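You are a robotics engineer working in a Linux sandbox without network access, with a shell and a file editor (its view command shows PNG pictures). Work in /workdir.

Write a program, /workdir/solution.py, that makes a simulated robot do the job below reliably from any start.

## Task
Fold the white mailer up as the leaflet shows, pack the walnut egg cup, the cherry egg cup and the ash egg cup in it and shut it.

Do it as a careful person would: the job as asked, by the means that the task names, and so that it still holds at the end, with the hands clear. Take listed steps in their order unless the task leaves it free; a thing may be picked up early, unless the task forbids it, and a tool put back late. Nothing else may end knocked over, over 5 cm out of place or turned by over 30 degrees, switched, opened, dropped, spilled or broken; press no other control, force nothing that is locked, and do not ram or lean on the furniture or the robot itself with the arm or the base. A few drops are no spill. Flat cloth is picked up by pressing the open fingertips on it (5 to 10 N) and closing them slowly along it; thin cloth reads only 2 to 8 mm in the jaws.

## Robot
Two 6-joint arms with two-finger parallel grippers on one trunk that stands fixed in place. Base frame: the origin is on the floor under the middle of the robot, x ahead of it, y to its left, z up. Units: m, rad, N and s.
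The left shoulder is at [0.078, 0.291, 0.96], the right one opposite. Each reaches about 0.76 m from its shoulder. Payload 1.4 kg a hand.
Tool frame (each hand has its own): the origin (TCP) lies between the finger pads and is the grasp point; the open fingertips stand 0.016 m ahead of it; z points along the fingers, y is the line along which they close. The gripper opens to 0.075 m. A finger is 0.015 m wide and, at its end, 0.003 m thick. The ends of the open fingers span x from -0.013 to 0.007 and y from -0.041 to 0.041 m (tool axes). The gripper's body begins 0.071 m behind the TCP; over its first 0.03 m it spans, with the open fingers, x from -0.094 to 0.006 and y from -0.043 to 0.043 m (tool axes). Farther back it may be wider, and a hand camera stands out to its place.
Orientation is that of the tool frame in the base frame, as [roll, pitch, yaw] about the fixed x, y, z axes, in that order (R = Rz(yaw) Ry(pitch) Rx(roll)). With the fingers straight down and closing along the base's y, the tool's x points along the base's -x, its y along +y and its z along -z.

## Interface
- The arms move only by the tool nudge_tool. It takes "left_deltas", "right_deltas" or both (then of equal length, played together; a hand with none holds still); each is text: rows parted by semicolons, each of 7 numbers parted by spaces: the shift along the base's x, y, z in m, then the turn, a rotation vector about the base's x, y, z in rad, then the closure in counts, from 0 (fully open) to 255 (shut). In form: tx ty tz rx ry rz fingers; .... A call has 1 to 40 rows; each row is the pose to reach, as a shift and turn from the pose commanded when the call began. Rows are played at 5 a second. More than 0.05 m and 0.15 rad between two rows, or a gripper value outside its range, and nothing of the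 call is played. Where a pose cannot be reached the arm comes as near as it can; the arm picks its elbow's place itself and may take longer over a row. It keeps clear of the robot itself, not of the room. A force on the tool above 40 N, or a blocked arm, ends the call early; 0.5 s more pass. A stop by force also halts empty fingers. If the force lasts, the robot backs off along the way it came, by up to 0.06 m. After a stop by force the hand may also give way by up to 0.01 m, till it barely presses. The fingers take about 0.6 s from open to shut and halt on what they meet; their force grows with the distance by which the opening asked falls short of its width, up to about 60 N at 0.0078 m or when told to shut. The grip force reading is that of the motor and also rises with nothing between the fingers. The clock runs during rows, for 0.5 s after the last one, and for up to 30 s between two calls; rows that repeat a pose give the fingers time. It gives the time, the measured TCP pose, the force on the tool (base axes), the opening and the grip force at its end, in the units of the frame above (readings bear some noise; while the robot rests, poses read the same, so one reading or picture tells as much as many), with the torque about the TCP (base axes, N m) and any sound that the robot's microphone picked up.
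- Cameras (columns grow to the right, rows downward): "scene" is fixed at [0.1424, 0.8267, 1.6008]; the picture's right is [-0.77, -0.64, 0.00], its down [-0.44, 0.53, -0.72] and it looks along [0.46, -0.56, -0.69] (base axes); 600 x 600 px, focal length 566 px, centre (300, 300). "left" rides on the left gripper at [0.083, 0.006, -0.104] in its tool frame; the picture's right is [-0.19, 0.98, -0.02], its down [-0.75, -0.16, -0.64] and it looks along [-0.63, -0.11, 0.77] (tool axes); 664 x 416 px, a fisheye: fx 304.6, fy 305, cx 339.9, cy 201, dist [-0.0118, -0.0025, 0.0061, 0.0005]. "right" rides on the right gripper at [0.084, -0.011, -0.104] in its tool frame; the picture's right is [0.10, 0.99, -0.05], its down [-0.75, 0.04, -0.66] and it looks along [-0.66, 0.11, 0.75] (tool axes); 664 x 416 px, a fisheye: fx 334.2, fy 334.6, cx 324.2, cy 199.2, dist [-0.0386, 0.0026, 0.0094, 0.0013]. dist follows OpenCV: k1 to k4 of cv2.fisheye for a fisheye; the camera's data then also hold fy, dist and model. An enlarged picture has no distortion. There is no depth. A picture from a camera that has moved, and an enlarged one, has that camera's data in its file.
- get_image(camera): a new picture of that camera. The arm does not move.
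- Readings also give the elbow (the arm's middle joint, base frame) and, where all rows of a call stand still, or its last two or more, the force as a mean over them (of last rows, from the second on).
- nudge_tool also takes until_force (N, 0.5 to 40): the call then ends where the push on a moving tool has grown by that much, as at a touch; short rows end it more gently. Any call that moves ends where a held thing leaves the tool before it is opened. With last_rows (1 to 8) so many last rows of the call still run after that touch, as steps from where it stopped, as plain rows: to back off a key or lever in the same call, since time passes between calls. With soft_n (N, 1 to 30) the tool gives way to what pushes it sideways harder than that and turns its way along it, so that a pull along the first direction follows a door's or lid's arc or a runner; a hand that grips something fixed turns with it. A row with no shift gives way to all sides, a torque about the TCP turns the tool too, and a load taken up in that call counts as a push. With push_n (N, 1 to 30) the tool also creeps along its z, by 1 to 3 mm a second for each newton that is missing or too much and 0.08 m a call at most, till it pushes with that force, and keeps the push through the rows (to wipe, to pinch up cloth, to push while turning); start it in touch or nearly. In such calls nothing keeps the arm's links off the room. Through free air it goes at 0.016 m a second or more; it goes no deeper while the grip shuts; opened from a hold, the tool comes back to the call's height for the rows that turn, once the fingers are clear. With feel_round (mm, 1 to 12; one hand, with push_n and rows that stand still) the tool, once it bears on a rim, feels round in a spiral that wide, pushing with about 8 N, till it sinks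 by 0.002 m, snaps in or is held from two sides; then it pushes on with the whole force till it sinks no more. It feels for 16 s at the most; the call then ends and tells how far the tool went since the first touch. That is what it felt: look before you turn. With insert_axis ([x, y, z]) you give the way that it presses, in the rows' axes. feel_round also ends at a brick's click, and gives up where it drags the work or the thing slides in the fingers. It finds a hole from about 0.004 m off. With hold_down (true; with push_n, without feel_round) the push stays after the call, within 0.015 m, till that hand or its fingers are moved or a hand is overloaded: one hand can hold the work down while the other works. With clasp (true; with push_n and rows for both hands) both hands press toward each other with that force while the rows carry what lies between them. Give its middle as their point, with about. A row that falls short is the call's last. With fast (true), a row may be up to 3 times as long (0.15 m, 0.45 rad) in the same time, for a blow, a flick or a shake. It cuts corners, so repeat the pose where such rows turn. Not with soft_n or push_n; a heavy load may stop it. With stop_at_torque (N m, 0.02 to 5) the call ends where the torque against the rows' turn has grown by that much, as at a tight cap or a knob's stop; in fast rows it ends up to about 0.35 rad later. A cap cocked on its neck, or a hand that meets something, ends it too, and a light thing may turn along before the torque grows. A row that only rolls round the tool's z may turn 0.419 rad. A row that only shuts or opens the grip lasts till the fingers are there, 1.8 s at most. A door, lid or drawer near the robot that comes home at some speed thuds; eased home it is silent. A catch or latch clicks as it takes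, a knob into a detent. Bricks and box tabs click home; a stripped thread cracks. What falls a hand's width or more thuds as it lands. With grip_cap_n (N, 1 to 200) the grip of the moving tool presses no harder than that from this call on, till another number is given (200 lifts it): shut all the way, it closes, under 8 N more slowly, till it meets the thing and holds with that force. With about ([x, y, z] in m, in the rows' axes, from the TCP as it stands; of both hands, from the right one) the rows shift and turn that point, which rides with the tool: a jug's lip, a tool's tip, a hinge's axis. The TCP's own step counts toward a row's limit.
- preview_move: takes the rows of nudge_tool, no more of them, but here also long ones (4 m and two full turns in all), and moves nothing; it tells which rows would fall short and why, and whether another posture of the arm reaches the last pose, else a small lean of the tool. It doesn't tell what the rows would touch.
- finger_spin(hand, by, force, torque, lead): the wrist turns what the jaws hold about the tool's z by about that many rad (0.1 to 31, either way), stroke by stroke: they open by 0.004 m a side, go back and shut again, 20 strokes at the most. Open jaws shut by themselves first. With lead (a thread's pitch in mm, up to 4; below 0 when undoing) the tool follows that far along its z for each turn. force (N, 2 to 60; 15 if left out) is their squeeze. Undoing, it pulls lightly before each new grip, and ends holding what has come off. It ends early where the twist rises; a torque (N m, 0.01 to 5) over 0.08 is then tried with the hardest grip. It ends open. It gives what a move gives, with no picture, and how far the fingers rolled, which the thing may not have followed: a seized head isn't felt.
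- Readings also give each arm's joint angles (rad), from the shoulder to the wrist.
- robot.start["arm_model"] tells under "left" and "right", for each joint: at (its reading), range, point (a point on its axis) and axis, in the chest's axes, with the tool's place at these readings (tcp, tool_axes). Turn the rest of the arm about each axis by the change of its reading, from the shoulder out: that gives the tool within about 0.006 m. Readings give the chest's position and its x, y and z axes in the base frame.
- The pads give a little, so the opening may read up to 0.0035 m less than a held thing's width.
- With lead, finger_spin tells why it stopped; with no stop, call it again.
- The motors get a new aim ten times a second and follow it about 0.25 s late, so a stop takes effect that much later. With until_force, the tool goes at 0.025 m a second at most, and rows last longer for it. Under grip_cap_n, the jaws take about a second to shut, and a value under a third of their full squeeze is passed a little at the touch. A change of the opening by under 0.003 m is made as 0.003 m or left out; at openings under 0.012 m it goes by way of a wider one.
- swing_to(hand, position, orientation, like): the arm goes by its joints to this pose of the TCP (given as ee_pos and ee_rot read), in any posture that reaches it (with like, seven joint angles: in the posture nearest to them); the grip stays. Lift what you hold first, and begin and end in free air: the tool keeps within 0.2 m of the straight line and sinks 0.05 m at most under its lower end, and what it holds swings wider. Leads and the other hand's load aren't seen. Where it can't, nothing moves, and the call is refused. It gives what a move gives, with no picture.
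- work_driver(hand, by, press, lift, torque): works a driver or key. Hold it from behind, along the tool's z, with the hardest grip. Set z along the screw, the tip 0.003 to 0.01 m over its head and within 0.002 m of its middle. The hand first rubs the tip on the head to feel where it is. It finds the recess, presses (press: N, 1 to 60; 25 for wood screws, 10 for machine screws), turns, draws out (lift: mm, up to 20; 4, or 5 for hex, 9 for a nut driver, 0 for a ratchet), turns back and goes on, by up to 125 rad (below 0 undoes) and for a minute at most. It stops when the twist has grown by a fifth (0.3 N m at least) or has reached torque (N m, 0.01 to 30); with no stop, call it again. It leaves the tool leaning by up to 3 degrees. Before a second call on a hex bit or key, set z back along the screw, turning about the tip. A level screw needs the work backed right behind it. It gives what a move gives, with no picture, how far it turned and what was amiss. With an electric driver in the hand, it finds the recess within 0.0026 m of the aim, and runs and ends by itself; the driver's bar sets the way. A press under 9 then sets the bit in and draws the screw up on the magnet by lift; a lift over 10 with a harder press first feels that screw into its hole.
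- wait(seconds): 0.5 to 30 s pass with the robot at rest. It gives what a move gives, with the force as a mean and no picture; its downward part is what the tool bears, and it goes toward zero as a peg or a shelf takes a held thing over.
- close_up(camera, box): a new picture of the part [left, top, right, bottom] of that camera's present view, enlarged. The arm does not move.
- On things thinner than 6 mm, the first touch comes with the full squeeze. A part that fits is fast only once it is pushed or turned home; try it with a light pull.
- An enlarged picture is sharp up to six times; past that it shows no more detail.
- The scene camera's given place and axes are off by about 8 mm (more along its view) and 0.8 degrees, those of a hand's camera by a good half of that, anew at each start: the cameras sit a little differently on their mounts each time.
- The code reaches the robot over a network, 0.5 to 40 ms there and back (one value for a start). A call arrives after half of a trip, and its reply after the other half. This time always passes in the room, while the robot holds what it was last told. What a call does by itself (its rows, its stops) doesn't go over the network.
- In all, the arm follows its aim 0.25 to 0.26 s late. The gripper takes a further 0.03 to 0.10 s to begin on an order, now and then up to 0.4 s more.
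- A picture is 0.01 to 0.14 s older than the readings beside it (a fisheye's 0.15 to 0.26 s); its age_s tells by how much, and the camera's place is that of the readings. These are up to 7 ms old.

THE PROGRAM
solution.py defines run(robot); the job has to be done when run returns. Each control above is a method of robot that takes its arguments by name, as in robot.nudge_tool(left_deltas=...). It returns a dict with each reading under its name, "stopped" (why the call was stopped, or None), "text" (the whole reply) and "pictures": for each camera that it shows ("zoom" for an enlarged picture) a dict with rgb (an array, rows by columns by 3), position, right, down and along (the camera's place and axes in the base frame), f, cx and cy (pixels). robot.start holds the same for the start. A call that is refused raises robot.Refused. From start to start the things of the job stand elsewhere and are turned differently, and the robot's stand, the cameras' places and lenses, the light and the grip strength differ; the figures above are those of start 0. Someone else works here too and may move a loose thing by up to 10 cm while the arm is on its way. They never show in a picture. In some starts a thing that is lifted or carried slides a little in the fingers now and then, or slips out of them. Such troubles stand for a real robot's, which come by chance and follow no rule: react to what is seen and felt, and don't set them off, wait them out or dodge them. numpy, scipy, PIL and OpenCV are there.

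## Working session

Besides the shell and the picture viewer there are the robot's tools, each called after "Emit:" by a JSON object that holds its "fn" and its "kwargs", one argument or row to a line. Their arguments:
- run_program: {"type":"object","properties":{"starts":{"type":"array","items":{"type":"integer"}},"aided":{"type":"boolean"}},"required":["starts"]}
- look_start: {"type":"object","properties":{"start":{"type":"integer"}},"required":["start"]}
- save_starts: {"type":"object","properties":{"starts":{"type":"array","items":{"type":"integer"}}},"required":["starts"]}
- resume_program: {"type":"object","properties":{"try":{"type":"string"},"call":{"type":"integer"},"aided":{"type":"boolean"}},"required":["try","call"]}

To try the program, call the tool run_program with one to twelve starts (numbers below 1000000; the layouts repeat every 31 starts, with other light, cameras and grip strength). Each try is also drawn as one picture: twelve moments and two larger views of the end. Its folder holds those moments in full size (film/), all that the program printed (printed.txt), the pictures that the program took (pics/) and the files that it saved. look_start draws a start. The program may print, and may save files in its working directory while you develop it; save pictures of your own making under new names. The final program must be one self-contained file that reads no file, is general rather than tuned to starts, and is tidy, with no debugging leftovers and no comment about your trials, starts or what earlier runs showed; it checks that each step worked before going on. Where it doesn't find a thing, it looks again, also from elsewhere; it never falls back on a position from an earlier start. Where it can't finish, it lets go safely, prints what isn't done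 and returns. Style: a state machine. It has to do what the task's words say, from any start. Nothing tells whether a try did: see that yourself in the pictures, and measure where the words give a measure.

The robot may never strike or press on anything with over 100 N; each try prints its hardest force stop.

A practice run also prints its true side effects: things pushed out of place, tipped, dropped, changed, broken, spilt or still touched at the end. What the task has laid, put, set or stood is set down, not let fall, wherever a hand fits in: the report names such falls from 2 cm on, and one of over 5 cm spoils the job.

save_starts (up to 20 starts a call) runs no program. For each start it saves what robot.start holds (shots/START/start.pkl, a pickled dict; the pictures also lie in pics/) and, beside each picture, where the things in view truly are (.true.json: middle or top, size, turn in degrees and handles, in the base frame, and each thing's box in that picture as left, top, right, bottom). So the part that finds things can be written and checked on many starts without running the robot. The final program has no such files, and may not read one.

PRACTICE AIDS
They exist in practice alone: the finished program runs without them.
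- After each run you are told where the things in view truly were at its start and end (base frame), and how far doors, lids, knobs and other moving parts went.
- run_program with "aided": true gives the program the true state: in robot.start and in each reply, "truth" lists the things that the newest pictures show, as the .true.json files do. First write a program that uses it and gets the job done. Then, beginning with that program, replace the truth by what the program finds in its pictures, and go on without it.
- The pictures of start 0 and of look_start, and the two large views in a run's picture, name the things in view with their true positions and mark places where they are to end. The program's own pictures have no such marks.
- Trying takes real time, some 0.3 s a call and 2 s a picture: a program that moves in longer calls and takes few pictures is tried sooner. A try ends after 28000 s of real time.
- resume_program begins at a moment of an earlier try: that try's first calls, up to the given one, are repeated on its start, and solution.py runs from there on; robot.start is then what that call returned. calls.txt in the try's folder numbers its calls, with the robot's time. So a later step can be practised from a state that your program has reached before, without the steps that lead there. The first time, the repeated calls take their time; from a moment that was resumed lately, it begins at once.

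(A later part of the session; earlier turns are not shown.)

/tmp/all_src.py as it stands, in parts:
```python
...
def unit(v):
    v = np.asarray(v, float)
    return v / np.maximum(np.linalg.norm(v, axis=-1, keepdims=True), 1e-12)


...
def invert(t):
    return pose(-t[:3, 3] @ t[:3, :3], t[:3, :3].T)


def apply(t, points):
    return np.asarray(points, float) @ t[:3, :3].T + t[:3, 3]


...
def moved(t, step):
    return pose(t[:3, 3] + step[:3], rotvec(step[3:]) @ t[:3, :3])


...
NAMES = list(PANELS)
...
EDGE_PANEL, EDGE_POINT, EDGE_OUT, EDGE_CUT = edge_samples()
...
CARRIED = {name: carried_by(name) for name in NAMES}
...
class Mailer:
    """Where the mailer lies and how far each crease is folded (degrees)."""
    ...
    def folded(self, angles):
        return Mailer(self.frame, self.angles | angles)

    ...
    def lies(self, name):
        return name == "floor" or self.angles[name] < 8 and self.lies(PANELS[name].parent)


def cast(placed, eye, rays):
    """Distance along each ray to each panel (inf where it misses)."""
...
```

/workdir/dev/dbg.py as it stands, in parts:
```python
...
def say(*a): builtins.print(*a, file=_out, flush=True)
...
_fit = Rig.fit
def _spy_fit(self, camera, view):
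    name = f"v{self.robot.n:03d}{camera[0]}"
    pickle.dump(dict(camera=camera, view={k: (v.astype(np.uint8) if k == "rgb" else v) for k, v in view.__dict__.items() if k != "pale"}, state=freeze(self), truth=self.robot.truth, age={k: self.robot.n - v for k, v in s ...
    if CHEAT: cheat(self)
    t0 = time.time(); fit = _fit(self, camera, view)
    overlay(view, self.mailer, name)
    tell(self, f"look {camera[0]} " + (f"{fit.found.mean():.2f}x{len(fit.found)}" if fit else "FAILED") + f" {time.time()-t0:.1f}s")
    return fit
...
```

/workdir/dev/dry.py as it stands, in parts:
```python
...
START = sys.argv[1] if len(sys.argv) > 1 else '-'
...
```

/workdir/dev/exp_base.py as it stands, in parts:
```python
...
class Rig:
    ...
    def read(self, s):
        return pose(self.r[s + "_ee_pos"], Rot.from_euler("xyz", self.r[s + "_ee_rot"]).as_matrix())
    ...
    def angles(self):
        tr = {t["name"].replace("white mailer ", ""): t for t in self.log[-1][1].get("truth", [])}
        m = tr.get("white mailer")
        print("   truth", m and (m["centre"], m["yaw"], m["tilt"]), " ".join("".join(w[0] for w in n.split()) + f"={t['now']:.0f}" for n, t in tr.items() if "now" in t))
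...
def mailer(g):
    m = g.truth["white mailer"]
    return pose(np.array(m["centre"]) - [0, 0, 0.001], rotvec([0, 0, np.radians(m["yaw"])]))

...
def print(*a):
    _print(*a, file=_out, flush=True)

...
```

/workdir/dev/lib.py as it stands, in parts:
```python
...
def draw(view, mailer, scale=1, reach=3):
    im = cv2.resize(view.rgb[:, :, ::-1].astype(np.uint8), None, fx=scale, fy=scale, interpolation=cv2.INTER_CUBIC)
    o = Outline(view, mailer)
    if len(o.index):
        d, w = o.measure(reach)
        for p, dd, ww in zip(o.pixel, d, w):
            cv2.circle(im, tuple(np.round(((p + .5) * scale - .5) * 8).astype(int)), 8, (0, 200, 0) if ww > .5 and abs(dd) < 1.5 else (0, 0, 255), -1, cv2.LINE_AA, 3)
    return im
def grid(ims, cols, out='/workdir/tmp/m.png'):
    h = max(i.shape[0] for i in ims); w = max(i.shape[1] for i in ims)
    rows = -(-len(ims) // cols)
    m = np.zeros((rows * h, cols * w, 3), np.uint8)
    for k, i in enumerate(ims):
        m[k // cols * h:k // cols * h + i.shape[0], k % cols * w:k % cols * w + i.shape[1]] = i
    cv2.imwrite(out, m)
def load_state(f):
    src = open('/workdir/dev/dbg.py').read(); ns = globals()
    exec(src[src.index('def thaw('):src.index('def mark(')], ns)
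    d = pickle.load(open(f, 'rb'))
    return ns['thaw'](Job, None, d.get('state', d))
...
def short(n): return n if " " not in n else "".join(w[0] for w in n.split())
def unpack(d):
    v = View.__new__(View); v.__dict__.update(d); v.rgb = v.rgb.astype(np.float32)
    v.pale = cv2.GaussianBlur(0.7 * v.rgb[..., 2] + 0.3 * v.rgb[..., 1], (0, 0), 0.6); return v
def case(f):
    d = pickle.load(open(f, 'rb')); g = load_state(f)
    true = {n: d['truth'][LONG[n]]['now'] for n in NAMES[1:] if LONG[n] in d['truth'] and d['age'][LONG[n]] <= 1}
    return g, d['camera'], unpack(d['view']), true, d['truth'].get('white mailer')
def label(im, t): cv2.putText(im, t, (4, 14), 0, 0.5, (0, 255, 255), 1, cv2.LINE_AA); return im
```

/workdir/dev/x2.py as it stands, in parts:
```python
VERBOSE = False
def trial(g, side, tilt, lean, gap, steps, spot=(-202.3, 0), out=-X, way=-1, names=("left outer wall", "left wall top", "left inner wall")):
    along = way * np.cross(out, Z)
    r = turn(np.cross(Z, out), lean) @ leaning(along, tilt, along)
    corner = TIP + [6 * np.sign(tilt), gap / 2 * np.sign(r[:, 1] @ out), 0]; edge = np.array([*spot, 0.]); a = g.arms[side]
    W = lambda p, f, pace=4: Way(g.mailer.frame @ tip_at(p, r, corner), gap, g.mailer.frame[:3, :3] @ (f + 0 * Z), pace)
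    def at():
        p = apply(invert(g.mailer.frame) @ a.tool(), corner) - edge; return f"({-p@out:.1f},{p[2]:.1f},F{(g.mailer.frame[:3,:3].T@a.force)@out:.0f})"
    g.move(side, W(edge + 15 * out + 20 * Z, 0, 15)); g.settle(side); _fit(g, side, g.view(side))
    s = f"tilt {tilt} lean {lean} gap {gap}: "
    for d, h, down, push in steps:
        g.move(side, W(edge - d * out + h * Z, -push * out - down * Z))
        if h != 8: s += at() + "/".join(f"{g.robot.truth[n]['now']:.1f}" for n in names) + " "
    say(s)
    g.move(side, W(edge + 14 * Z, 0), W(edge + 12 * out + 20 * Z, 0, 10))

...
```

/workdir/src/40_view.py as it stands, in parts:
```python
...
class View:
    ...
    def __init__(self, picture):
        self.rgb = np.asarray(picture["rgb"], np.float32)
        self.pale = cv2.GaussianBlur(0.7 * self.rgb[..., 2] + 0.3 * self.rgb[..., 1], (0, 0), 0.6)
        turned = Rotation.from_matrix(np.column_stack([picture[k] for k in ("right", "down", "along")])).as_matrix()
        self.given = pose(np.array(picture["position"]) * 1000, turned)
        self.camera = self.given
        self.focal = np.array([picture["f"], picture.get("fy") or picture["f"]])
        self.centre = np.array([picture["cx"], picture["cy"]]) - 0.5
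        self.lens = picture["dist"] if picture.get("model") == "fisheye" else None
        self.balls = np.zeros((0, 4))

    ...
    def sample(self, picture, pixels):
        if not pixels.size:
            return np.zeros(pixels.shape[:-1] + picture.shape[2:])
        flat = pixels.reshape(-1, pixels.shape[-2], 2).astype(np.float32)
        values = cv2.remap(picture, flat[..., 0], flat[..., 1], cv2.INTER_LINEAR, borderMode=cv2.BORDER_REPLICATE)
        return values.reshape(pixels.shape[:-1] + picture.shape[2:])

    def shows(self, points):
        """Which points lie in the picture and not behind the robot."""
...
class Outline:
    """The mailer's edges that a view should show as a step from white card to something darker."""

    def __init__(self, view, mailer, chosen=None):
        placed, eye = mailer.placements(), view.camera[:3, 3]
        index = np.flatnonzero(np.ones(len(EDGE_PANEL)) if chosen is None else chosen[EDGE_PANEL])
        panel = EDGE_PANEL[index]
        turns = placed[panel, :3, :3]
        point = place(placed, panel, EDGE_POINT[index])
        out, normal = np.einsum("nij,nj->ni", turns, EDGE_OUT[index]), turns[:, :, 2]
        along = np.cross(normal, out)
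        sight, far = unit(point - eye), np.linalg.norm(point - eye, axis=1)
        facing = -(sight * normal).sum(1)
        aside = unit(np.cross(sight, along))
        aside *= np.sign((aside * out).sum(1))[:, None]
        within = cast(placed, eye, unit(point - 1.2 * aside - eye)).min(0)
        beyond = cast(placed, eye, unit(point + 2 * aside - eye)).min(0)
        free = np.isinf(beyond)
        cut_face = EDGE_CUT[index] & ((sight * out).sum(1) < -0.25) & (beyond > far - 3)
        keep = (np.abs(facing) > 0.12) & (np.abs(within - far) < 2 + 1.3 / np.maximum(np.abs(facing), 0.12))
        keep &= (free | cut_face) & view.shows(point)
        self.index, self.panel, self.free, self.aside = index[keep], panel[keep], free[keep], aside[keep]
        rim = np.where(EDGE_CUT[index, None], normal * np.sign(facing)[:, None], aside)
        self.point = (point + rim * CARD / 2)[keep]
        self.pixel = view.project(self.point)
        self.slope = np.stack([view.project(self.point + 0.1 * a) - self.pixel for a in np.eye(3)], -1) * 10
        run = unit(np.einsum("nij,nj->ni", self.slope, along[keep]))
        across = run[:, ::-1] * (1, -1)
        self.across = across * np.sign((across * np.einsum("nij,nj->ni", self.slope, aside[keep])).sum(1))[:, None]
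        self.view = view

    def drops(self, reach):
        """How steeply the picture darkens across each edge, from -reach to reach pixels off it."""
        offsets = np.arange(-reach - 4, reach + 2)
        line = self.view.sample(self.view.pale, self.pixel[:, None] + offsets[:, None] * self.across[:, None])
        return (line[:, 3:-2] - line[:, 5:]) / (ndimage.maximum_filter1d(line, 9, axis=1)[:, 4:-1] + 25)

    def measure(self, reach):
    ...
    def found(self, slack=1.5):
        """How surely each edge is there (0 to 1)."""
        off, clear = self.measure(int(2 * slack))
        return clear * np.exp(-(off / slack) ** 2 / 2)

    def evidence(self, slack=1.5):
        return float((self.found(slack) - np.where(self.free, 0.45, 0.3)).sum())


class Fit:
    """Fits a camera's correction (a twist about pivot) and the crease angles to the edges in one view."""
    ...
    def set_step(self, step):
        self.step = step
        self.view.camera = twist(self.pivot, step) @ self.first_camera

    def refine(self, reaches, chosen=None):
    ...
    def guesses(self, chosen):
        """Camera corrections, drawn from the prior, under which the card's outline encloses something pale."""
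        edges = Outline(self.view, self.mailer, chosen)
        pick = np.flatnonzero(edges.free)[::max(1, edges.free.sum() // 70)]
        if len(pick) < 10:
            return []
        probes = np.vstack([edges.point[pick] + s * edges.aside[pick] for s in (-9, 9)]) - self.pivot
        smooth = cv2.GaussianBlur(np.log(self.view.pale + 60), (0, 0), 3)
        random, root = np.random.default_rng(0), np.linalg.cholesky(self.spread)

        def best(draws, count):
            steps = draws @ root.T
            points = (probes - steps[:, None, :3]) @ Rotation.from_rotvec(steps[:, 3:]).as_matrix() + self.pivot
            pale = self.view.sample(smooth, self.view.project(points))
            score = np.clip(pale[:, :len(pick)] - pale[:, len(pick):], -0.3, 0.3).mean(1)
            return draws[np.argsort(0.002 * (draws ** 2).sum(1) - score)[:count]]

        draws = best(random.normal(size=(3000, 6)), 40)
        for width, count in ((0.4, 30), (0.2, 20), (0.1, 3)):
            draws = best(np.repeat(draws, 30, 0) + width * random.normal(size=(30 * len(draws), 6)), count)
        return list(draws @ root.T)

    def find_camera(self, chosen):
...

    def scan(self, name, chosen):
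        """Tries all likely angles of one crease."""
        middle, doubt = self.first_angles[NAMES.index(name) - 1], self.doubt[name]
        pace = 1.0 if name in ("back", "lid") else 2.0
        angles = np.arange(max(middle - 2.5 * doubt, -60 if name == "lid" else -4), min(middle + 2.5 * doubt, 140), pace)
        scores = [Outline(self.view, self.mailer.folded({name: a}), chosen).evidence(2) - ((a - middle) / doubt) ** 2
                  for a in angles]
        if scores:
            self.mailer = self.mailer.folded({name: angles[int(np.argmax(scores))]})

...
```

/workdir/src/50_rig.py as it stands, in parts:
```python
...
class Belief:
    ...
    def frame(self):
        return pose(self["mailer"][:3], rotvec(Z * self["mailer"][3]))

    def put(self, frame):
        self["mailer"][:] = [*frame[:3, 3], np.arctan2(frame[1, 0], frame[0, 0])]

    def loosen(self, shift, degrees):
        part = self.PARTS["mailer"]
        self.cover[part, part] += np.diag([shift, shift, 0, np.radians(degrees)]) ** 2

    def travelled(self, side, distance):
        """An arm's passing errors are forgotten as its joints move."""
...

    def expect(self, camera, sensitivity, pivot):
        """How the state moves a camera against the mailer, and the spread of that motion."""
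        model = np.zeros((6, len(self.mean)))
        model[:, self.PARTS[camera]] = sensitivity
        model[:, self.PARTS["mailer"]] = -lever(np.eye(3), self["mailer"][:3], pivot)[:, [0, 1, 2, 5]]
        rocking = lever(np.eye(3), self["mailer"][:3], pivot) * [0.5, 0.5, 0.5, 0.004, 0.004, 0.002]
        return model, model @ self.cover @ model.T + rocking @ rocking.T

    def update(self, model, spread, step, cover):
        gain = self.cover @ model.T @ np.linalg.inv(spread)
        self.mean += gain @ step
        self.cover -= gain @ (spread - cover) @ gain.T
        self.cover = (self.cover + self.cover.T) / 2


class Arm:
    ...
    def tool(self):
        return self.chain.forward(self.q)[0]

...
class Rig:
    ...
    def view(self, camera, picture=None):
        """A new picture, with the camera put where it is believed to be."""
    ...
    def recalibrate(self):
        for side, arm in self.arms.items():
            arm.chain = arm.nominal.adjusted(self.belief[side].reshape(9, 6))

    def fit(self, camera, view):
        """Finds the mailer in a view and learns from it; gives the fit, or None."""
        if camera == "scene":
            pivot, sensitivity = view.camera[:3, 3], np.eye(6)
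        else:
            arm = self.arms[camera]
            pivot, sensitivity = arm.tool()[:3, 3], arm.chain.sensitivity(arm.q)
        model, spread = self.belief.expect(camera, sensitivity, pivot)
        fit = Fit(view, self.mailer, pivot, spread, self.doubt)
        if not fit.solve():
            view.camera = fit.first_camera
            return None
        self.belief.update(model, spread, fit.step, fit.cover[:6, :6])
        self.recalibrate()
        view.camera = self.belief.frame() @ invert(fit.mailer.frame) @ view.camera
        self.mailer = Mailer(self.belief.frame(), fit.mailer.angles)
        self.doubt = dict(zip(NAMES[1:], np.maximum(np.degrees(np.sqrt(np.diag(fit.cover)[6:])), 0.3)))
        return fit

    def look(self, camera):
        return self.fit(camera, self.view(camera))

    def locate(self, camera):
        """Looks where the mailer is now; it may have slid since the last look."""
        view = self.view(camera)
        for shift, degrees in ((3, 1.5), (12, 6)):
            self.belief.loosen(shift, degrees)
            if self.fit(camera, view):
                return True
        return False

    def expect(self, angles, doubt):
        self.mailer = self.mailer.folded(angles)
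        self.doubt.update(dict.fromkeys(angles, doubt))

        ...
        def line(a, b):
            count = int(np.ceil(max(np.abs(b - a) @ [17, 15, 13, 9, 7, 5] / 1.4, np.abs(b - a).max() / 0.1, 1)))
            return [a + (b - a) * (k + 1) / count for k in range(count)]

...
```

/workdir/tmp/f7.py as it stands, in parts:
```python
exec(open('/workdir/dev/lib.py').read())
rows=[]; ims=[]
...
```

```bash
cd /workdir && cp src/40_view.py tmp/40_view_old.py && python3 - <<'E'
p='src/40_view.py'; s=open(p).read()
s=s.replace('''    """The mailer's edges that a view should show as a step from white card to something darker."""''','''    """The mailer's edges that a view should show as a step in colour or shade."""''')
s=s.replace('''        beyond = cast(placed, eye, unit(point + 2 * aside - eye)).min(0)
        free = np.isinf(beyond)
        cut_face = EDGE_CUT[index] & ((sight * out).sum(1) < -0.25) & (beyond > far - 3)
''','''        beyond = cast(placed, eye, unit(point + 2 * aside - eye))
        face, next_face = normal * np.sign(facing)[:, None], placed[beyond.argmin(0), :3, 2]
        next_face *= -np.sign((sight * next_face).sum(1))[:, None]
        free, shaded = np.isinf(beyond.min(0)), (face * next_face).sum(1) < 0.8
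        overlap = EDGE_CUT[index] & (shaded | ((sight * out).sum(1) < -0.25)) & (beyond.min(0) > far - 3)
        ridge = ~EDGE_CUT[index] & shaded & ((next_face * out).sum(1) > 0)
''')
s=s.replace("keep &= (free | cut_face) & view.shows(point)","keep &= free | overlap | ridge\n        keep[keep] = view.shows(point[keep])")
s=s.replace("rim = np.where(EDGE_CUT[index, None], normal * np.sign(facing)[:, None], aside)","rim = np.where(EDGE_CUT[index, None], face, np.where(free[:, None], aside, face + out))")
s=s.replace('''        """How steeply the picture darkens across each edge, from -reach to reach pixels off it."""''','''        """How steeply the picture changes across each edge, from -reach to reach pixels off it."""''')
s=s.replace('''        line = self.view.sample(self.view.pale, self.pixel[:, None] + offsets[:, None] * self.across[:, None])
        return (line[:, 3:-2] - line[:, 5:]) / (ndimage.maximum_filter1d(line, 9, axis=1)[:, 4:-1] + 25)
''','''        line = self.view.sample(self.view.soft, self.pixel[:, None] + offsets[:, None] * self.across[:, None])
        drop = (line[:, 3:-2] - line[:, 5:]) / (ndimage.maximum_filter1d(line, 9, axis=1)[:, 4:-1] + 25)
        darker, browner = drop @ [0, 0.3, 0.7], drop @ [-1, 0, 1]
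        return np.maximum(darker, -0.6 * darker) + self.free[:, None] * np.clip(1.5 * browner, -0.05, 1)
''')
s=s.replace('''        self.pale = cv2.GaussianBlur(0.7 * self.rgb[..., 2] + 0.3 * self.rgb[..., 1], (0, 0), 0.6)
''','''        self.soft = cv2.GaussianBlur(self.rgb, (0, 0), 0.6)
        self.pale = self.soft @ np.float32([0, 0.3, 0.7])
''')
s=s.replace("smooth = cv2.GaussianBlur(np.log(self.view.pale + 60), (0, 0), 3)","smooth = cv2.GaussianBlur(np.log(self.view.rgb + 40) @ np.float32([-1, 0, 1.5]), (0, 0), 3)")
open(p,'w').write(s)
p='dev/lib.py'; s=open(p).read()
s=s.replace("    v.pale = cv2.GaussianBlur(0.7","    v.soft = cv2.GaussianBlur(v.rgb, (0, 0), 0.6); v.pale = cv2.GaussianBlur(0.7")
open(p,'w').write(s)
for p in ('dev/dbg.py','dev/y1.py'):
    s=open(p).read(); s=s.replace('if k != "pale"','if k not in ("pale", "soft")'); open(p,'w').write(s)
p='src/50_rig.py'; s=open(p).read()
s=s.replace("def expect(self, camera, sensitivity, pivot):","def expect(self, camera, sensitivity, pivot, held=False):")
s=s.replace('''* [0.5, 0.5, 0.5, 0.004, 0.004, 0.002]
''','''* [0.5, 0.5, 0.5, 0.004, 0.004, 0.002]
        rocking[:, 2:5] *= 4 if held else 1
''')
s=s.replace("self.belief.expect(camera, sensitivity, pivot)\n","self.belief.expect(camera, sensitivity, pivot, bool(self.holding))\n")
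open(p,'w').write(s)
E
cat > tmp/f5.py <<'E'
exec(open('/workdir/dev/lib.py').read())
ims=[]
for c in "031/199l 041/279l 045/329l 045/360r 046/328l 046/332l 046/356r 047/380r 047/390r 047/418r 047/424r 050/431r".split():
    g,cam,v,true,box=case(f'runs/{c[:3]}_start13/v{c[4:]}.pkl'); g.expect(true,2)
    for a in ((3,1.5),(12,6)):
        g.belief.loosen(*a); fit=g.fit(cam,v)
        if fit: break
    print(c,a[0],fit and (f'{fit.found.mean():.2f}',len(fit.found)),{short(n):round(g.mailer.angles[n]-t) for n,t in true.items() if abs(g.mailer.angles[n]-t)>2.5})
    ims.append(label(draw(v,g.mailer),c+f" {bool(fit)}"))
grid(ims,3)
E
python3 tmp/f5.py
```

```text
031/199l 3 ('0.78', 528) {}
041/279l 3 ('0.74', 345) {}
045/329l 3 ('0.74', 357) {}
045/360r 3 ('0.82', 250) {'lo': 3}
046/328l 3 ('0.75', 384) {}
046/332l 3 ('0.69', 322) {}
046/356r 3 ('0.82', 428) {}
047/380r 3 ('0.84', 389) {}
047/390r 3 ('0.85', 713) {}
047/418r 3 ('0.88', 327) {}
047/424r 3 ('0.79', 393) {}
050/431r 3 ('0.86', 417) {}
```

```bash
cd /workdir && cat > tmp/f8.py <<'E'
exec(open('/workdir/dev/lib.py').read())
import time, multiprocessing as mp
C="025/101r 027/107r 028/150r 031/199l 032/165l 032/167l 032/194r 032/211r 036/224l 036/231r 041/279l 043/273l 044/304l 046/318r 046/339l 046/356r 046/369r 047/380r 047/387r 047/390r 047/399r 047/424r 050/431r 050/434l".split()
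def one(c):
    rng=np.random.default_rng(int(c[:3])*1000+int(c[4:7])); f=f'runs/{c[:3]}_start13/v{c[4:]}.pkl'
    g,cam,v,true,box=case(f); g.expect(true,1); g.belief.loosen(3,1.5); fit=g.fit(cam,v)
    if not fit: return c+' base fail'
    M=g.mailer; rel=invert(v.camera)@M.frame; mean,cover=g.belief.mean.copy(),g.belief.cover.copy(); s=f'{c} {fit.found.mean():.2f}:'
    for sh in (4,4,10,10,40):
        g,cam,v,_,_=case(f); g.belief.mean,g.belief.cover=mean.copy(),cover.copy(); g.belief.travelled(cam,1); g.recalibrate(); v.camera=g.arms[cam].tool()@g.arms[cam].mount
        g.belief.put(moved(M.frame,np.r_[rng.normal(0,sh,2),0,0,0,rng.normal(0,min(sh,20)*.008)])); g.mailer=Mailer(g.belief.frame(),M.angles)
        loose=[n for n in NAMES[1:] if abs(M.angles[n])>8 and n.split()[-1] not in('outer','top','inner') and not (M.angles['left inner']>60 and n.split()[-1] in ('ear','front','back'))]
        g.doubt=dict.fromkeys(NAMES[1:],1.)
        for n in loose: g.expect({n:M.angles[n]+rng.normal(0,3)},3)
        for n in rng.permutation(loose)[:2]: g.expect({str(n):M.angles[n]+rng.normal(0,10)},10)
        t0=time.time(); fit=g.seek(cam,v) if hasattr(g,'seek') else None
        if not fit: s+=' FAIL'; continue
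        e=np.linalg.norm(apply(invert(rel)@invert(v.camera)@g.mailer.frame,[[90,0,30],[-90,0,30]])-[[90,0,30],[-90,0,30]],axis=1).max()
        bad={short(n):f'{g.mailer.angles[n]-M.angles[n]:.0f}~{g.doubt[n]:.0f}' for n in loose if abs(g.mailer.angles[n]-M.angles[n])>max(4,2.5*g.doubt[n])}
        s+=' ok' if e<3 and not bad else f" [{e:.0f}mm {fit.found.mean():.2f} {' '.join(k+v for k,v in bad.items())}]"
    return s
with mp.Pool(2) as p: print('\n'.join(p.map(one,C)))
E
python3 - <<'E'
p='/workdir/src/50_rig.py'; s=open(p).read()
a=s.index("    def locate("); b=s.index("    def expect(self, angles")
s=s[:a]+'''    def seek(self, camera, view):
        """The same where the mailer may have slid since the last look."""
        cover = self.belief.cover.copy()
        for shift, degrees in ((3, 1.5), (12, 6), (45, 12)):
            self.belief.loosen(shift, degrees)
            fit = self.fit(camera, view)
            if fit:
                return fit
        self.belief.cover = cover
        return None

    def locate(self, camera):
        return self.seek(camera, self.view(camera))

'''+s[b:]
open(p,'w').write(s)
E
export OMP_NUM_THREADS=1; time python3 tmp/f8.py
```

```text
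025/101r 0.94: ok ok ok ok ok
027/107r 0.96: [1mm 0.76 front18~1] [1mm 0.89 lfe-8~1] ok [0mm 0.77 front-12~1 lfe-23~4] ok
028/150r 0.77: [1mm 0.67 front5~2 lfe-11~2] ok ok ok FAIL
031/199l 0.78: ok ok [9mm 0.60 back-9~1 lid9~2] [0mm 0.80 rbe15~5] ok
032/165l 0.85: ok ok [1mm 0.85 lfe5~2] ok [0mm 0.77 lfe4~1]
032/167l 0.90: ok ok ok ok ok
032/194r 0.87: ok [0mm 0.86 rfe6~2] [0mm 0.86 rfe5~2] [15mm 0.57 back7~1 lfe-15~3] ok
032/211r 0.87: ok ok ok ok ok
036/224l 0.86: [1mm 0.77 lbe-13~1] ok ok ok ok
036/231r 0.86: ok ok [6mm 0.74 ] ok ok
041/279l 0.75: [1mm 0.71 lid-4~1] [1mm 0.72 lid-4~1 lbe8~2] [1mm 0.65 front-5~1 rfe-6~1] FAIL ok
043/273l 0.88: ok ok [17mm 0.58 lfe25~10] ok ok
044/304l 0.80: ok ok [24mm 0.61 lid39~1] [24mm 0.58 ] ok
046/318r 0.87: ok ok ok ok ok
046/339l 0.81: ok ok ok ok ok
046/356r 0.80: [0mm 0.73 rw14~5] [0mm 0.73 rw9~2] ok ok [4mm 0.64 ]
046/369r 0.84: ok ok ok ok ok
047/380r 0.84: ok ok ok ok ok
047/387r 0.89: ok ok ok ok FAIL
047/390r 0.84: [0mm 0.80 rw31~8] ok ok ok ok
047/399r 0.81: ok ok ok [5mm 0.52 ] ok
047/424r 0.79: ok ok ok ok ok
050/431r 0.85: ok ok ok ok ok
050/434l 0.88: ok ok ok ok FAIL
real	0m34.158s
user	1m1.259s
sys	0m0.976s
```

```bash
cd /workdir && python3 - <<'E'
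p='src/40_view.py'; s=open(p).read()
a=s.index("    def scan(")
s=s[:a]+'''    def scan(self, name, chosen, width):
        """The likeliest angle of one crease within width of the expected one, and how much better it fits."""
        middle, doubt = self.first_angles[NAMES.index(name) - 1], self.doubt[name]

        def score(angle):
            found = Outline(self.view, self.mailer.folded({name: angle}), chosen).found(2)
            return (found - 0.25).sum() - 2.5 * np.log1p(((angle - middle) / doubt) ** 2 / 2)

        angles = np.arange(max(middle - width, -70 if name == "lid" else -10), min(middle + width, 140),
                           1.0 if name in ("back", "lid") else 2.0)
        best, angle = max((score(a), a) for a in [middle, *angles])
        return angle, best - score(self.mailer.angles[name])

    def repair(self):
        """Looks farther for panels whose edges are missing."""
        before = self.judge(), self.mailer, self.step, self.cover
        for number, name in enumerate(NAMES[1:], 6):
            chosen = CARRIED[name] & ~(CARRIED["lid"] & (name == "back"))
            edges = Outline(self.view, self.mailer, chosen)
            missing = (edges.found() < 0.5).sum()
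            if missing > 4 + 0.15 * len(edges.index) and not name.endswith("top"):
                angle, gain = self.scan(name, chosen, 32)
                if gain > 3:
                    surprise = np.radians(angle - self.first_angles[number - 6])
                    self.prior[number, number] = 1 / (1 / self.prior[number, number] + surprise ** 2)
                    self.mailer = self.mailer.folded({name: angle})
        self.refine((5, 3, 3))
        if self.judge() < before[0]:
            _, self.mailer, step, self.cover = before
            self.set_step(step)

    def judge(self):
        edges = Outline(self.view, self.mailer)
        self.found, self.panel, self.evidence = edges.found(), edges.panel, edges.evidence()
        return self.evidence

    def solve(self):
        open_creases = [name for name in NAMES[1:] if self.doubt[name] > 6]

        def settled():
            return ~np.any([np.zeros(len(NAMES), bool)] + [CARRIED[name] for name in open_creases], 0)

        self.find_camera(settled())
        while open_creases:
            name = open_creases.pop(0)
            self.mailer = self.mailer.folded({name: self.scan(name, settled() | CARRIED[name], 2.5 * self.doubt[name])[0]})
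            self.refine((5, 3), settled())
        self.repair()
        return self.judge() > max(20, 0.22 * len(self.found))


'''
open(p,'w').write(s)
p='src/50_rig.py'; s=open(p).read()
a=s.index("    def fit("); b=s.index("    def expect(self, angles")
s=s[:a]+'''    def fit(self, camera, view, slides=((0, 0), (12, 6), (45, 12))):
        """Finds the mailer in a view and learns from it; gives the fit, or None. It may have slid as slides say."""
        if camera == "scene":
            pivot, sensitivity = view.camera[:3, 3], np.eye(6)
        else:
            arm = self.arms[camera]
            pivot, sensitivity = arm.tool()[:3, 3], arm.chain.sensitivity(arm.q)
        tries = []
        for slide in slides:
            belief = copy.deepcopy(self.belief)
            belief.loosen(*slide)
            model, spread = belief.expect(camera, sensitivity, pivot, bool(self.holding))
            fit = Fit(copy.copy(view), self.mailer, pivot, spread, self.doubt)
            if fit.solve():
                belief.update(model, spread, fit.step, fit.cover[:6, :6])
                tries.append((fit.evidence - 1.5 * slide[1], fit, belief))
                if fit.found.mean() > 0.8:
                    break
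        if not tries:
            return None
        _, fit, self.belief = max(tries, key=lambda entry: entry[0])
        self.recalibrate()
        view.camera = self.belief.frame() @ invert(fit.mailer.frame) @ fit.view.camera
        self.mailer = Mailer(self.belief.frame(), fit.mailer.angles)
        self.doubt = dict(zip(NAMES[1:], np.maximum(np.degrees(np.sqrt(np.diag(fit.cover)[6:])), 0.3)))
        return fit

    def look(self, camera):
        return self.fit(camera, self.view(camera))

    def locate(self, camera):
        """Looks where the mailer is now that it has been touched."""
        self.doubt = {name: np.hypot(doubt, 0.2 if self.mailer.lies(name) else 1.5) for name, doubt in self.doubt.items()}
        return self.fit(camera, self.view(camera), ((3, 1.5), (12, 6), (45, 12)))

'''+s[b:]
open(p,'w').write(s)
p='dev/dbg.py'; s=open(p).read()
s=s.replace("def _spy_fit(self, camera, view):","def _spy_fit(self, camera, view, *a):").replace("fit = _fit(self, camera, view)","fit = _fit(self, camera, view, *a)")
open(p,'w').write(s)
E
sed -i "s/fit=g.seek(cam,v) if hasattr(g,'seek') else None/fit=g.fit(cam,v,((3,1.5),(12,6),(45,12)))/; s/print('\\\\n'.join(p.map(one,C)))/print('\\\\n'.join(l for l in p.map(one,C) if l.count('ok')<5))/" tmp/f8.py; export OMP_NUM_THREADS=1; time python3 tmp/f8.py
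```

```text
027/107r 0.95: [1mm 0.76 front18~1] ok ok [1mm 0.79 front18~1] ok
028/150r 0.77: ok ok ok ok FAIL
031/199l 0.78: ok ok ok [0mm 0.80 rbe15~5] ok
032/165l 0.85: ok ok [1mm 0.85 lfe4~2] ok [0mm 0.77 lfe4~1]
032/194r 0.87: ok ok [0mm 0.87 rfe5~2] [8mm 0.65 back5~1] ok
036/224l 0.86: ok [0mm 0.80 lbe7~1] ok ok ok
041/279l 0.77: [1mm 0.73 lid-4~1] ok ok ok ok
044/304l 0.80: ok ok [31mm 0.62 lid35~1] [17mm 0.62 ] ok
046/339l 0.82: ok ok ok ok FAIL
046/356r 0.81: ok ok ok ok [1mm 0.73 rw8~2]
047/387r 0.89: ok ok ok ok FAIL
050/434l 0.88: ok ok ok ok FAIL
real	1m20.371s
user	2m21.206s
sys	0m1.368s
```

```bash
cd /workdir && sed -i 's/0.22 \* len(self.found)/0.26 * len(self.found)/; s/(0.2, 20), (0.1, 3))/(0.2, 20), (0.1, 4))/' src/40_view.py
for r in 023 025 027 028 042 036; do echo "--$r"; sed -n '/^def experiment/,$p' runs/${r}_start13/solution.py | grep -v ^RESUME | grep -v "def T(" | cut -c1-290; done
```

```text
--023
def experiment(g):
    target = pose([226 + 112.6 - 22, 10, g.mailer.frame[2, 3]], turn(Z, -95))
    g.drag("left", [target], [(0, 40)])
    tell(g, "dragged"); g.look("left"); zoom(g, 250)
    mark(g, "dragged")
    motion = lambda *o: g.forking(*o, 112)
    o = g.team("right", motion, [(x, t, tilt, 11) for x in (50, 70) for t in (1, -1) for tilt in (15 * t, 30 * t, 0)], [(-40, -20), (-60, -20), (-40, 10)])
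    g.look("right")
    stepwise(g, "right", motion(*o), "fork", 1)
    peek(g, "right")
--025
def experiment(g):
    l = g.arms['left']; l.push = -17 * Z; l.lose_track(True)
    motion = lambda lean, cam: g.sweeping("front", [(60, -100)], np.linspace(40, 170, 14), turn(X, 12) @ leaning(X, lean, X * cam), 0.2)
    o = g.team("right", motion, [(l, c) for l in (25, 35, 15) for c in (1, -1)], [(-50, 25), (-50, 40)])
    keys = motion(*o)
    a = g.arms["right"]
    for last, hold in ((6, 0), (6, 10), (8, 0), (10, 0), (10, 0), (10, 20), (12, 0), (13, 0)):
        g.follow(side := "right", keys[:last + 1]); s = f"max {ang(g):.1f} F={(g.mailer.frame[:3,:3].T @ a.force).round(1)}"
        if hold: g.robot.wait(seconds=hold); s += f" held {hold}s {ang(g):.1f}"
        g.follow(side, keys[last::-1]); s += f" -> {ang(g):.1f}"
        g.robot.wait(seconds=5); g.robot.get_image(camera="right"); say(s, f"-> {ang(g):.1f}")
    g.follow(side, keys); g.move(side, Way(keys[-1].way.pose, 0, -8 * Z)); say("pressed", ang(g)); zoom(g)
    g.follow(side, keys[::-1]); say(ang(g))
    for k in range(3): g.robot.wait(seconds=20); g.robot.get_image(camera="right"); say(ang(g))
    peek(g, "right")
--027
def experiment(g):
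    g.park("left"); g.look("right")
    def mo2(u,h,f): return g.pinching("front",[g.mailer, g.mailer.rolled("left",12)],(u,-80),h,f)
    o2 = g.alone("right", mo2, [(u,h,f) for u in (45,) for h in (110,125,140,90) for f in (1,-1)])
    g.look("right"); k2 = mo2(*o2)
    stepwise(g, "right", k2, "pinch", 1); zoom(g, 230)
    m = g.mailer
    def mo(v,h,w0,w1,w2): return g.pinching("left wing",[m.rolled("left",12).folded({'left wing':w0})]+[m.folded({"back":a,"lid":min(0,105-a),"left wing":np.interp(a,[20,60,105],[max(12,w0),w1,w2])}) for a in (20,50,80,105,125,145)],(-95,v),h,-1)
    p = g.plans("left", mo, [(v,h,w0,w1,w2) for w0 in (0,15,30) for w1 in (0,20) for h in (-30,-15,-45,0) for v in (190,) for w2 in (0,15,-15)])[0]
    g.travel("left", p.q, 30); g.settle("left"); k = mo(*p.option)
    v = g.view("left"); overlay(v, m.rolled("left", 12), "y1")
    mark(g, "rolled")
    stepwise(g, "left", k[:4], "wing", 1)
    v = g.view("left"); overlay(v, m.rolled("left", 12), "y2")
    g.play({"right": g.arms["right"].rows([k2[3].way]), "left": g.arms["left"].rows([k[4].way])}); tell(g, "unrolled", "left")
    g.unpinch("right"); tell(g, "free", "left")
    g.expect({"back": 20}, 5)
    held = g.plans("right", lambda *o: [Key(w, s.mailer, ()) for w in g.pressing("right", *o)[::3] for s in k[4::2]], g.press_options([(50, -20), (70, -20), (130, -20)]), p.swept)[0]
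    g.hold("right", held)
    for kk in k[5:]:
        g.move("left", kk.way); g.robot.get_image(camera="left"); tell(g, "arc", "left")
    zoom(g); g.robot.wait(seconds=15); tell(g, "held", "left")
    g.move("left", Way(m.folded({"back": 80, "lid": -10}).placement("left wing") @ invert(k[-1].mailer.placement("left wing")) @ k[-1].way.pose)); tell(g, "back", "left")
    g.unpinch("left", 60); peek(g, "left")
--028
def experiment(g):
    m = g.mailer
    k2 = g.pinching("front",[g.mailer, g.mailer.rolled("left",12)],(45,-80),110,-1)
    def mo(v,h,w0,w1,w2): return g.pinching("left wing",[m.rolled("left",12).folded({'left wing':w0})]+[m.folded({"back":a,"lid":l,"left wing":np.interp(a,[20,60,105],[max(12,w0),w1,w2])}) for a, l in ((20,0),(55,-12),(85,-22),(110,-32),(130,-42),(150,-52))],(-95,v),h,-1)
    p = g.plans("left", mo, [(190, -15, 15, 0, -15)])[0]; k = mo(*p.option)
    g.follow("left", k[:4])
    g.play({"right": g.arms["right"].rows([k2[3].way]), "left": g.arms["left"].rows([k[4].way])})
    g.unpinch("right")
    g.expect({"back": 20}, 5)
    held = g.plans("right", lambda *o: [Key(w, s.mailer, ()) for w in g.pressing("right", *o)[::3] for s in k[4::2]], g.press_options([(130, -20)]), p.swept)[0]
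    g.hold("right", held)
    for kk in k[5:]:
        g.move("left", kk.way._replace(force=kk.mailer.placement("back")[:3, 2] * kk.mailer.angles["back"] / 50)); tell(g, "arc " + ang(g, "back", "lid"), "left")
    zoom(g); g.robot.wait(seconds=15)
    g.move("left", Way(m.folded({"back": 82, "lid": -15}).placement("left wing") @ invert(k[-1].mailer.placement("left wing")) @ k[-1].way.pose))
    g.unpinch("left", 60); say(ang(g, "back", "lid")); cheat(g)
    g.park("left"); g.let_go("right"); peek(g, "right")
    target = pose([385, 60, g.mailer.frame[2, 3]], turn(Z, -90))
    def mo2(u,h,f): return g.pinching("front",[g.mailer, Mailer(shifted(g.mailer.frame, 4 * Z), g.mailer.angles), Mailer(shifted(target, 4 * Z), g.mailer.angles), Mailer(target, g.mailer.angles)],(u,-80),h,f)
    g.follow("right", mo2(*g.alone("right", mo2, [(u,h,f) for u in (45,) for h in (110,125,140,90) for f in (1,-1)])))
    g.rests_at(target, 4, 2); g.unpinch("right", 80); peek(g, "right")
    mark(g, "walls")
    for side in SIDES:
      for name, sv, a, b in (("front ear", -1, (30, 30, 85), (30, 30, 85)), ("back ear", 1, (25, 52, 118), (75, 40, 95))):
        name = side + " " + name; wall = name.split()[1]
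        mo = lambda: g.sweeping(name, (130 * SIGN[side], sv * 76), np.linspace(-25, 155, 7), attitude(side, *a), attitude(side, *b))
        g.team(side, mo, [()], [(-70 * SIGN[side], 0), (-50 * SIGN[side], 0)]); g.look(side)
        keys = mo()
        for i in (2, 4, 6):
            g.follow(side, keys[i - 1:i + 1]); tell(g, ang(g, name, wall), side)
        g.robot.wait(seconds=10)
        g.follow(side, keys[:2:-1]); tell(g, "rest " + ang(g, name, wall), side); cheat(g)
      zoom(g)
    g.park("right"); g.let_go("left"); peek(g, "left")
--042
def experiment(g):
    side, other = "right", "left"; s = SIGN[side]; a = g.arms[side]
    t = shifted(a.tool(), -9 * Z)
    g.move(side, Way(t, 22, -2 * Z)); T("low"); t = a.tool()
    for gap in (12, 8.5, 13, 7.5, 13, 6.8):
        g.move(side, *[Way(t, gap)] * 6); T(str(gap))
    g.move(side, Way(t, 6.8, -6 * Z)); T("down"); t = a.tool()
    g.move(side, Way(t, 14)); T("14")
    g.move(side, Way(shifted(t, 25 * Z), 14)); t = a.tool(); T("high")
    g.move(side, *[Way(t, 0)] * 12, grip_cap_n=3); T("cap3")
    g.move(side, Way(shifted(t, -10 * Z), 0, -6 * Z, 3)); T("slide")
    t = a.tool(); p = apply(t, TIP)
    for d in (-12, 12, 0):
        g.move(side, Way(about(p, turn(g.mailer.frame[:3, 1], s * d)) @ t, 0, -3 * Z)); T(f"tilt {d}")
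    g.move(side, Way(t, 24), grip_cap_n=200); T("24"); mark(g, "x")
--036
def experiment(g):
    side, other = "right", "left"; s = SIGN[side]
    ROLL = 12; g.things = np.vstack([g.things, [[436,-306,765,30],[310,-228,765,30],[390,-217,765,30]]])
    N = [side + " outer", side + " top", side + " inner"]
    m = g.mailer; up = m.folded({"front": 90}).placement("front") @ invert(m.placement("front")) @ g.arms[other].aimed()
    g.move(other, Way(up), Way(shifted(up, Z * 4)), Way(shifted(up, Z * 4 + Y * 45)), Way(shifted(up, Y * 45))); g.robot.wait(seconds=10); g.unpinch(other); g.rests_at(shifted(m.frame, 45 * Y), 4, 3)
    say(ang(g, "front", "back")); cheat(g); g.look(other)
    ear = other + " back ear"
    def mo2(h): return g.pinching(ear, [g.mailer, g.mailer.folded({"back": 90, ear: 90}), g.mailer.folded({"back": 90, ear: 90}).rolled(side, ROLL)], (-s * 122, 93), -90 + s * h, -s)
    for h in (25, 35, 45): say(h, why(g, other, mo2(h)))
    o2 = g.alone(other, mo2, [(35,), (45,), (25,)]); g.belief.loosen(2, 1); g.look(other); k2 = mo2(*o2)
    g.follow(other, k2[:-1]); g.move(other, k2[-2].way._replace(force=-8 * Z)); tell(g, ang(g, "front", "back", "lid"), other); cheat(g)
    def wipe(tilt, first):
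        keys = []
        for w, z, lean, gap, a, b in ((235,80,first,0,0,0),(222,32,first,0,0,0),(183,34,first,0,20,0),(174,42,first,0,28,0),(158,60,45,10,45,0),(124,86,30,48,68,4),(88,88,30,48,85,10),(66,80,30,48,90,25),(53,57,30,48,90,45),(62,34,15,33,90,67),(76,22,0,17,90,80),(80,14,0,13,90,85),(86.4,14
            r = turn(Y, s * lean) @ attitude(side, 90, tilt, 90)
            corner = TIP + [6, -gap / 2 * np.sign(r[0, 1]) * s, 0]
            keys.append(Key(Way(g.mailer.frame @ tip_at([s * w, -5, z], r, corner), gap, pace=5), g.mailer.folded(dict(zip(N, (a, b, b)))), N + [side + " front ear", side + " back ear"]))
        return keys
    say(why(g, side, wipe(20, 55), g.arms[other].balls()))
    p = g.plans(side, wipe, [(20,55), (10,55), (30,55)], g.arms[other].balls())[0]
    g.travel(side, p.q, 0); g.settle(side); g.belief.loosen(3, 2); g.look(side); k = wipe(*p.option)
    g.follow(side, k[:2])
    g.move(other, k2[-1].way); tell(g, "rolled", other)
    g.follow(side, k[2:4]); tell(g, "under " + ang(g, *N), side)
    g.move(other, k2[-2].way, k2[-2].way._replace(force=-8 * Z)); tell(g, "down " + ang(g, *N), side); mark(g, "scooped")
    for i, kk in enumerate(k[4:]):
        g.move(side, kk.way); tell(g, "", side)
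        if i in (3, 4, 5, 6, 8): snap(g, side, f"y{i}")
    t = g.arms[side].tool(); g.move(side, Way(t, 30), Way(t @ pose(-80 * Z), 30)); tell(g, ang(g, *N, "front", "back", side + " back ear"), side); snap(g, side, "y9")
```

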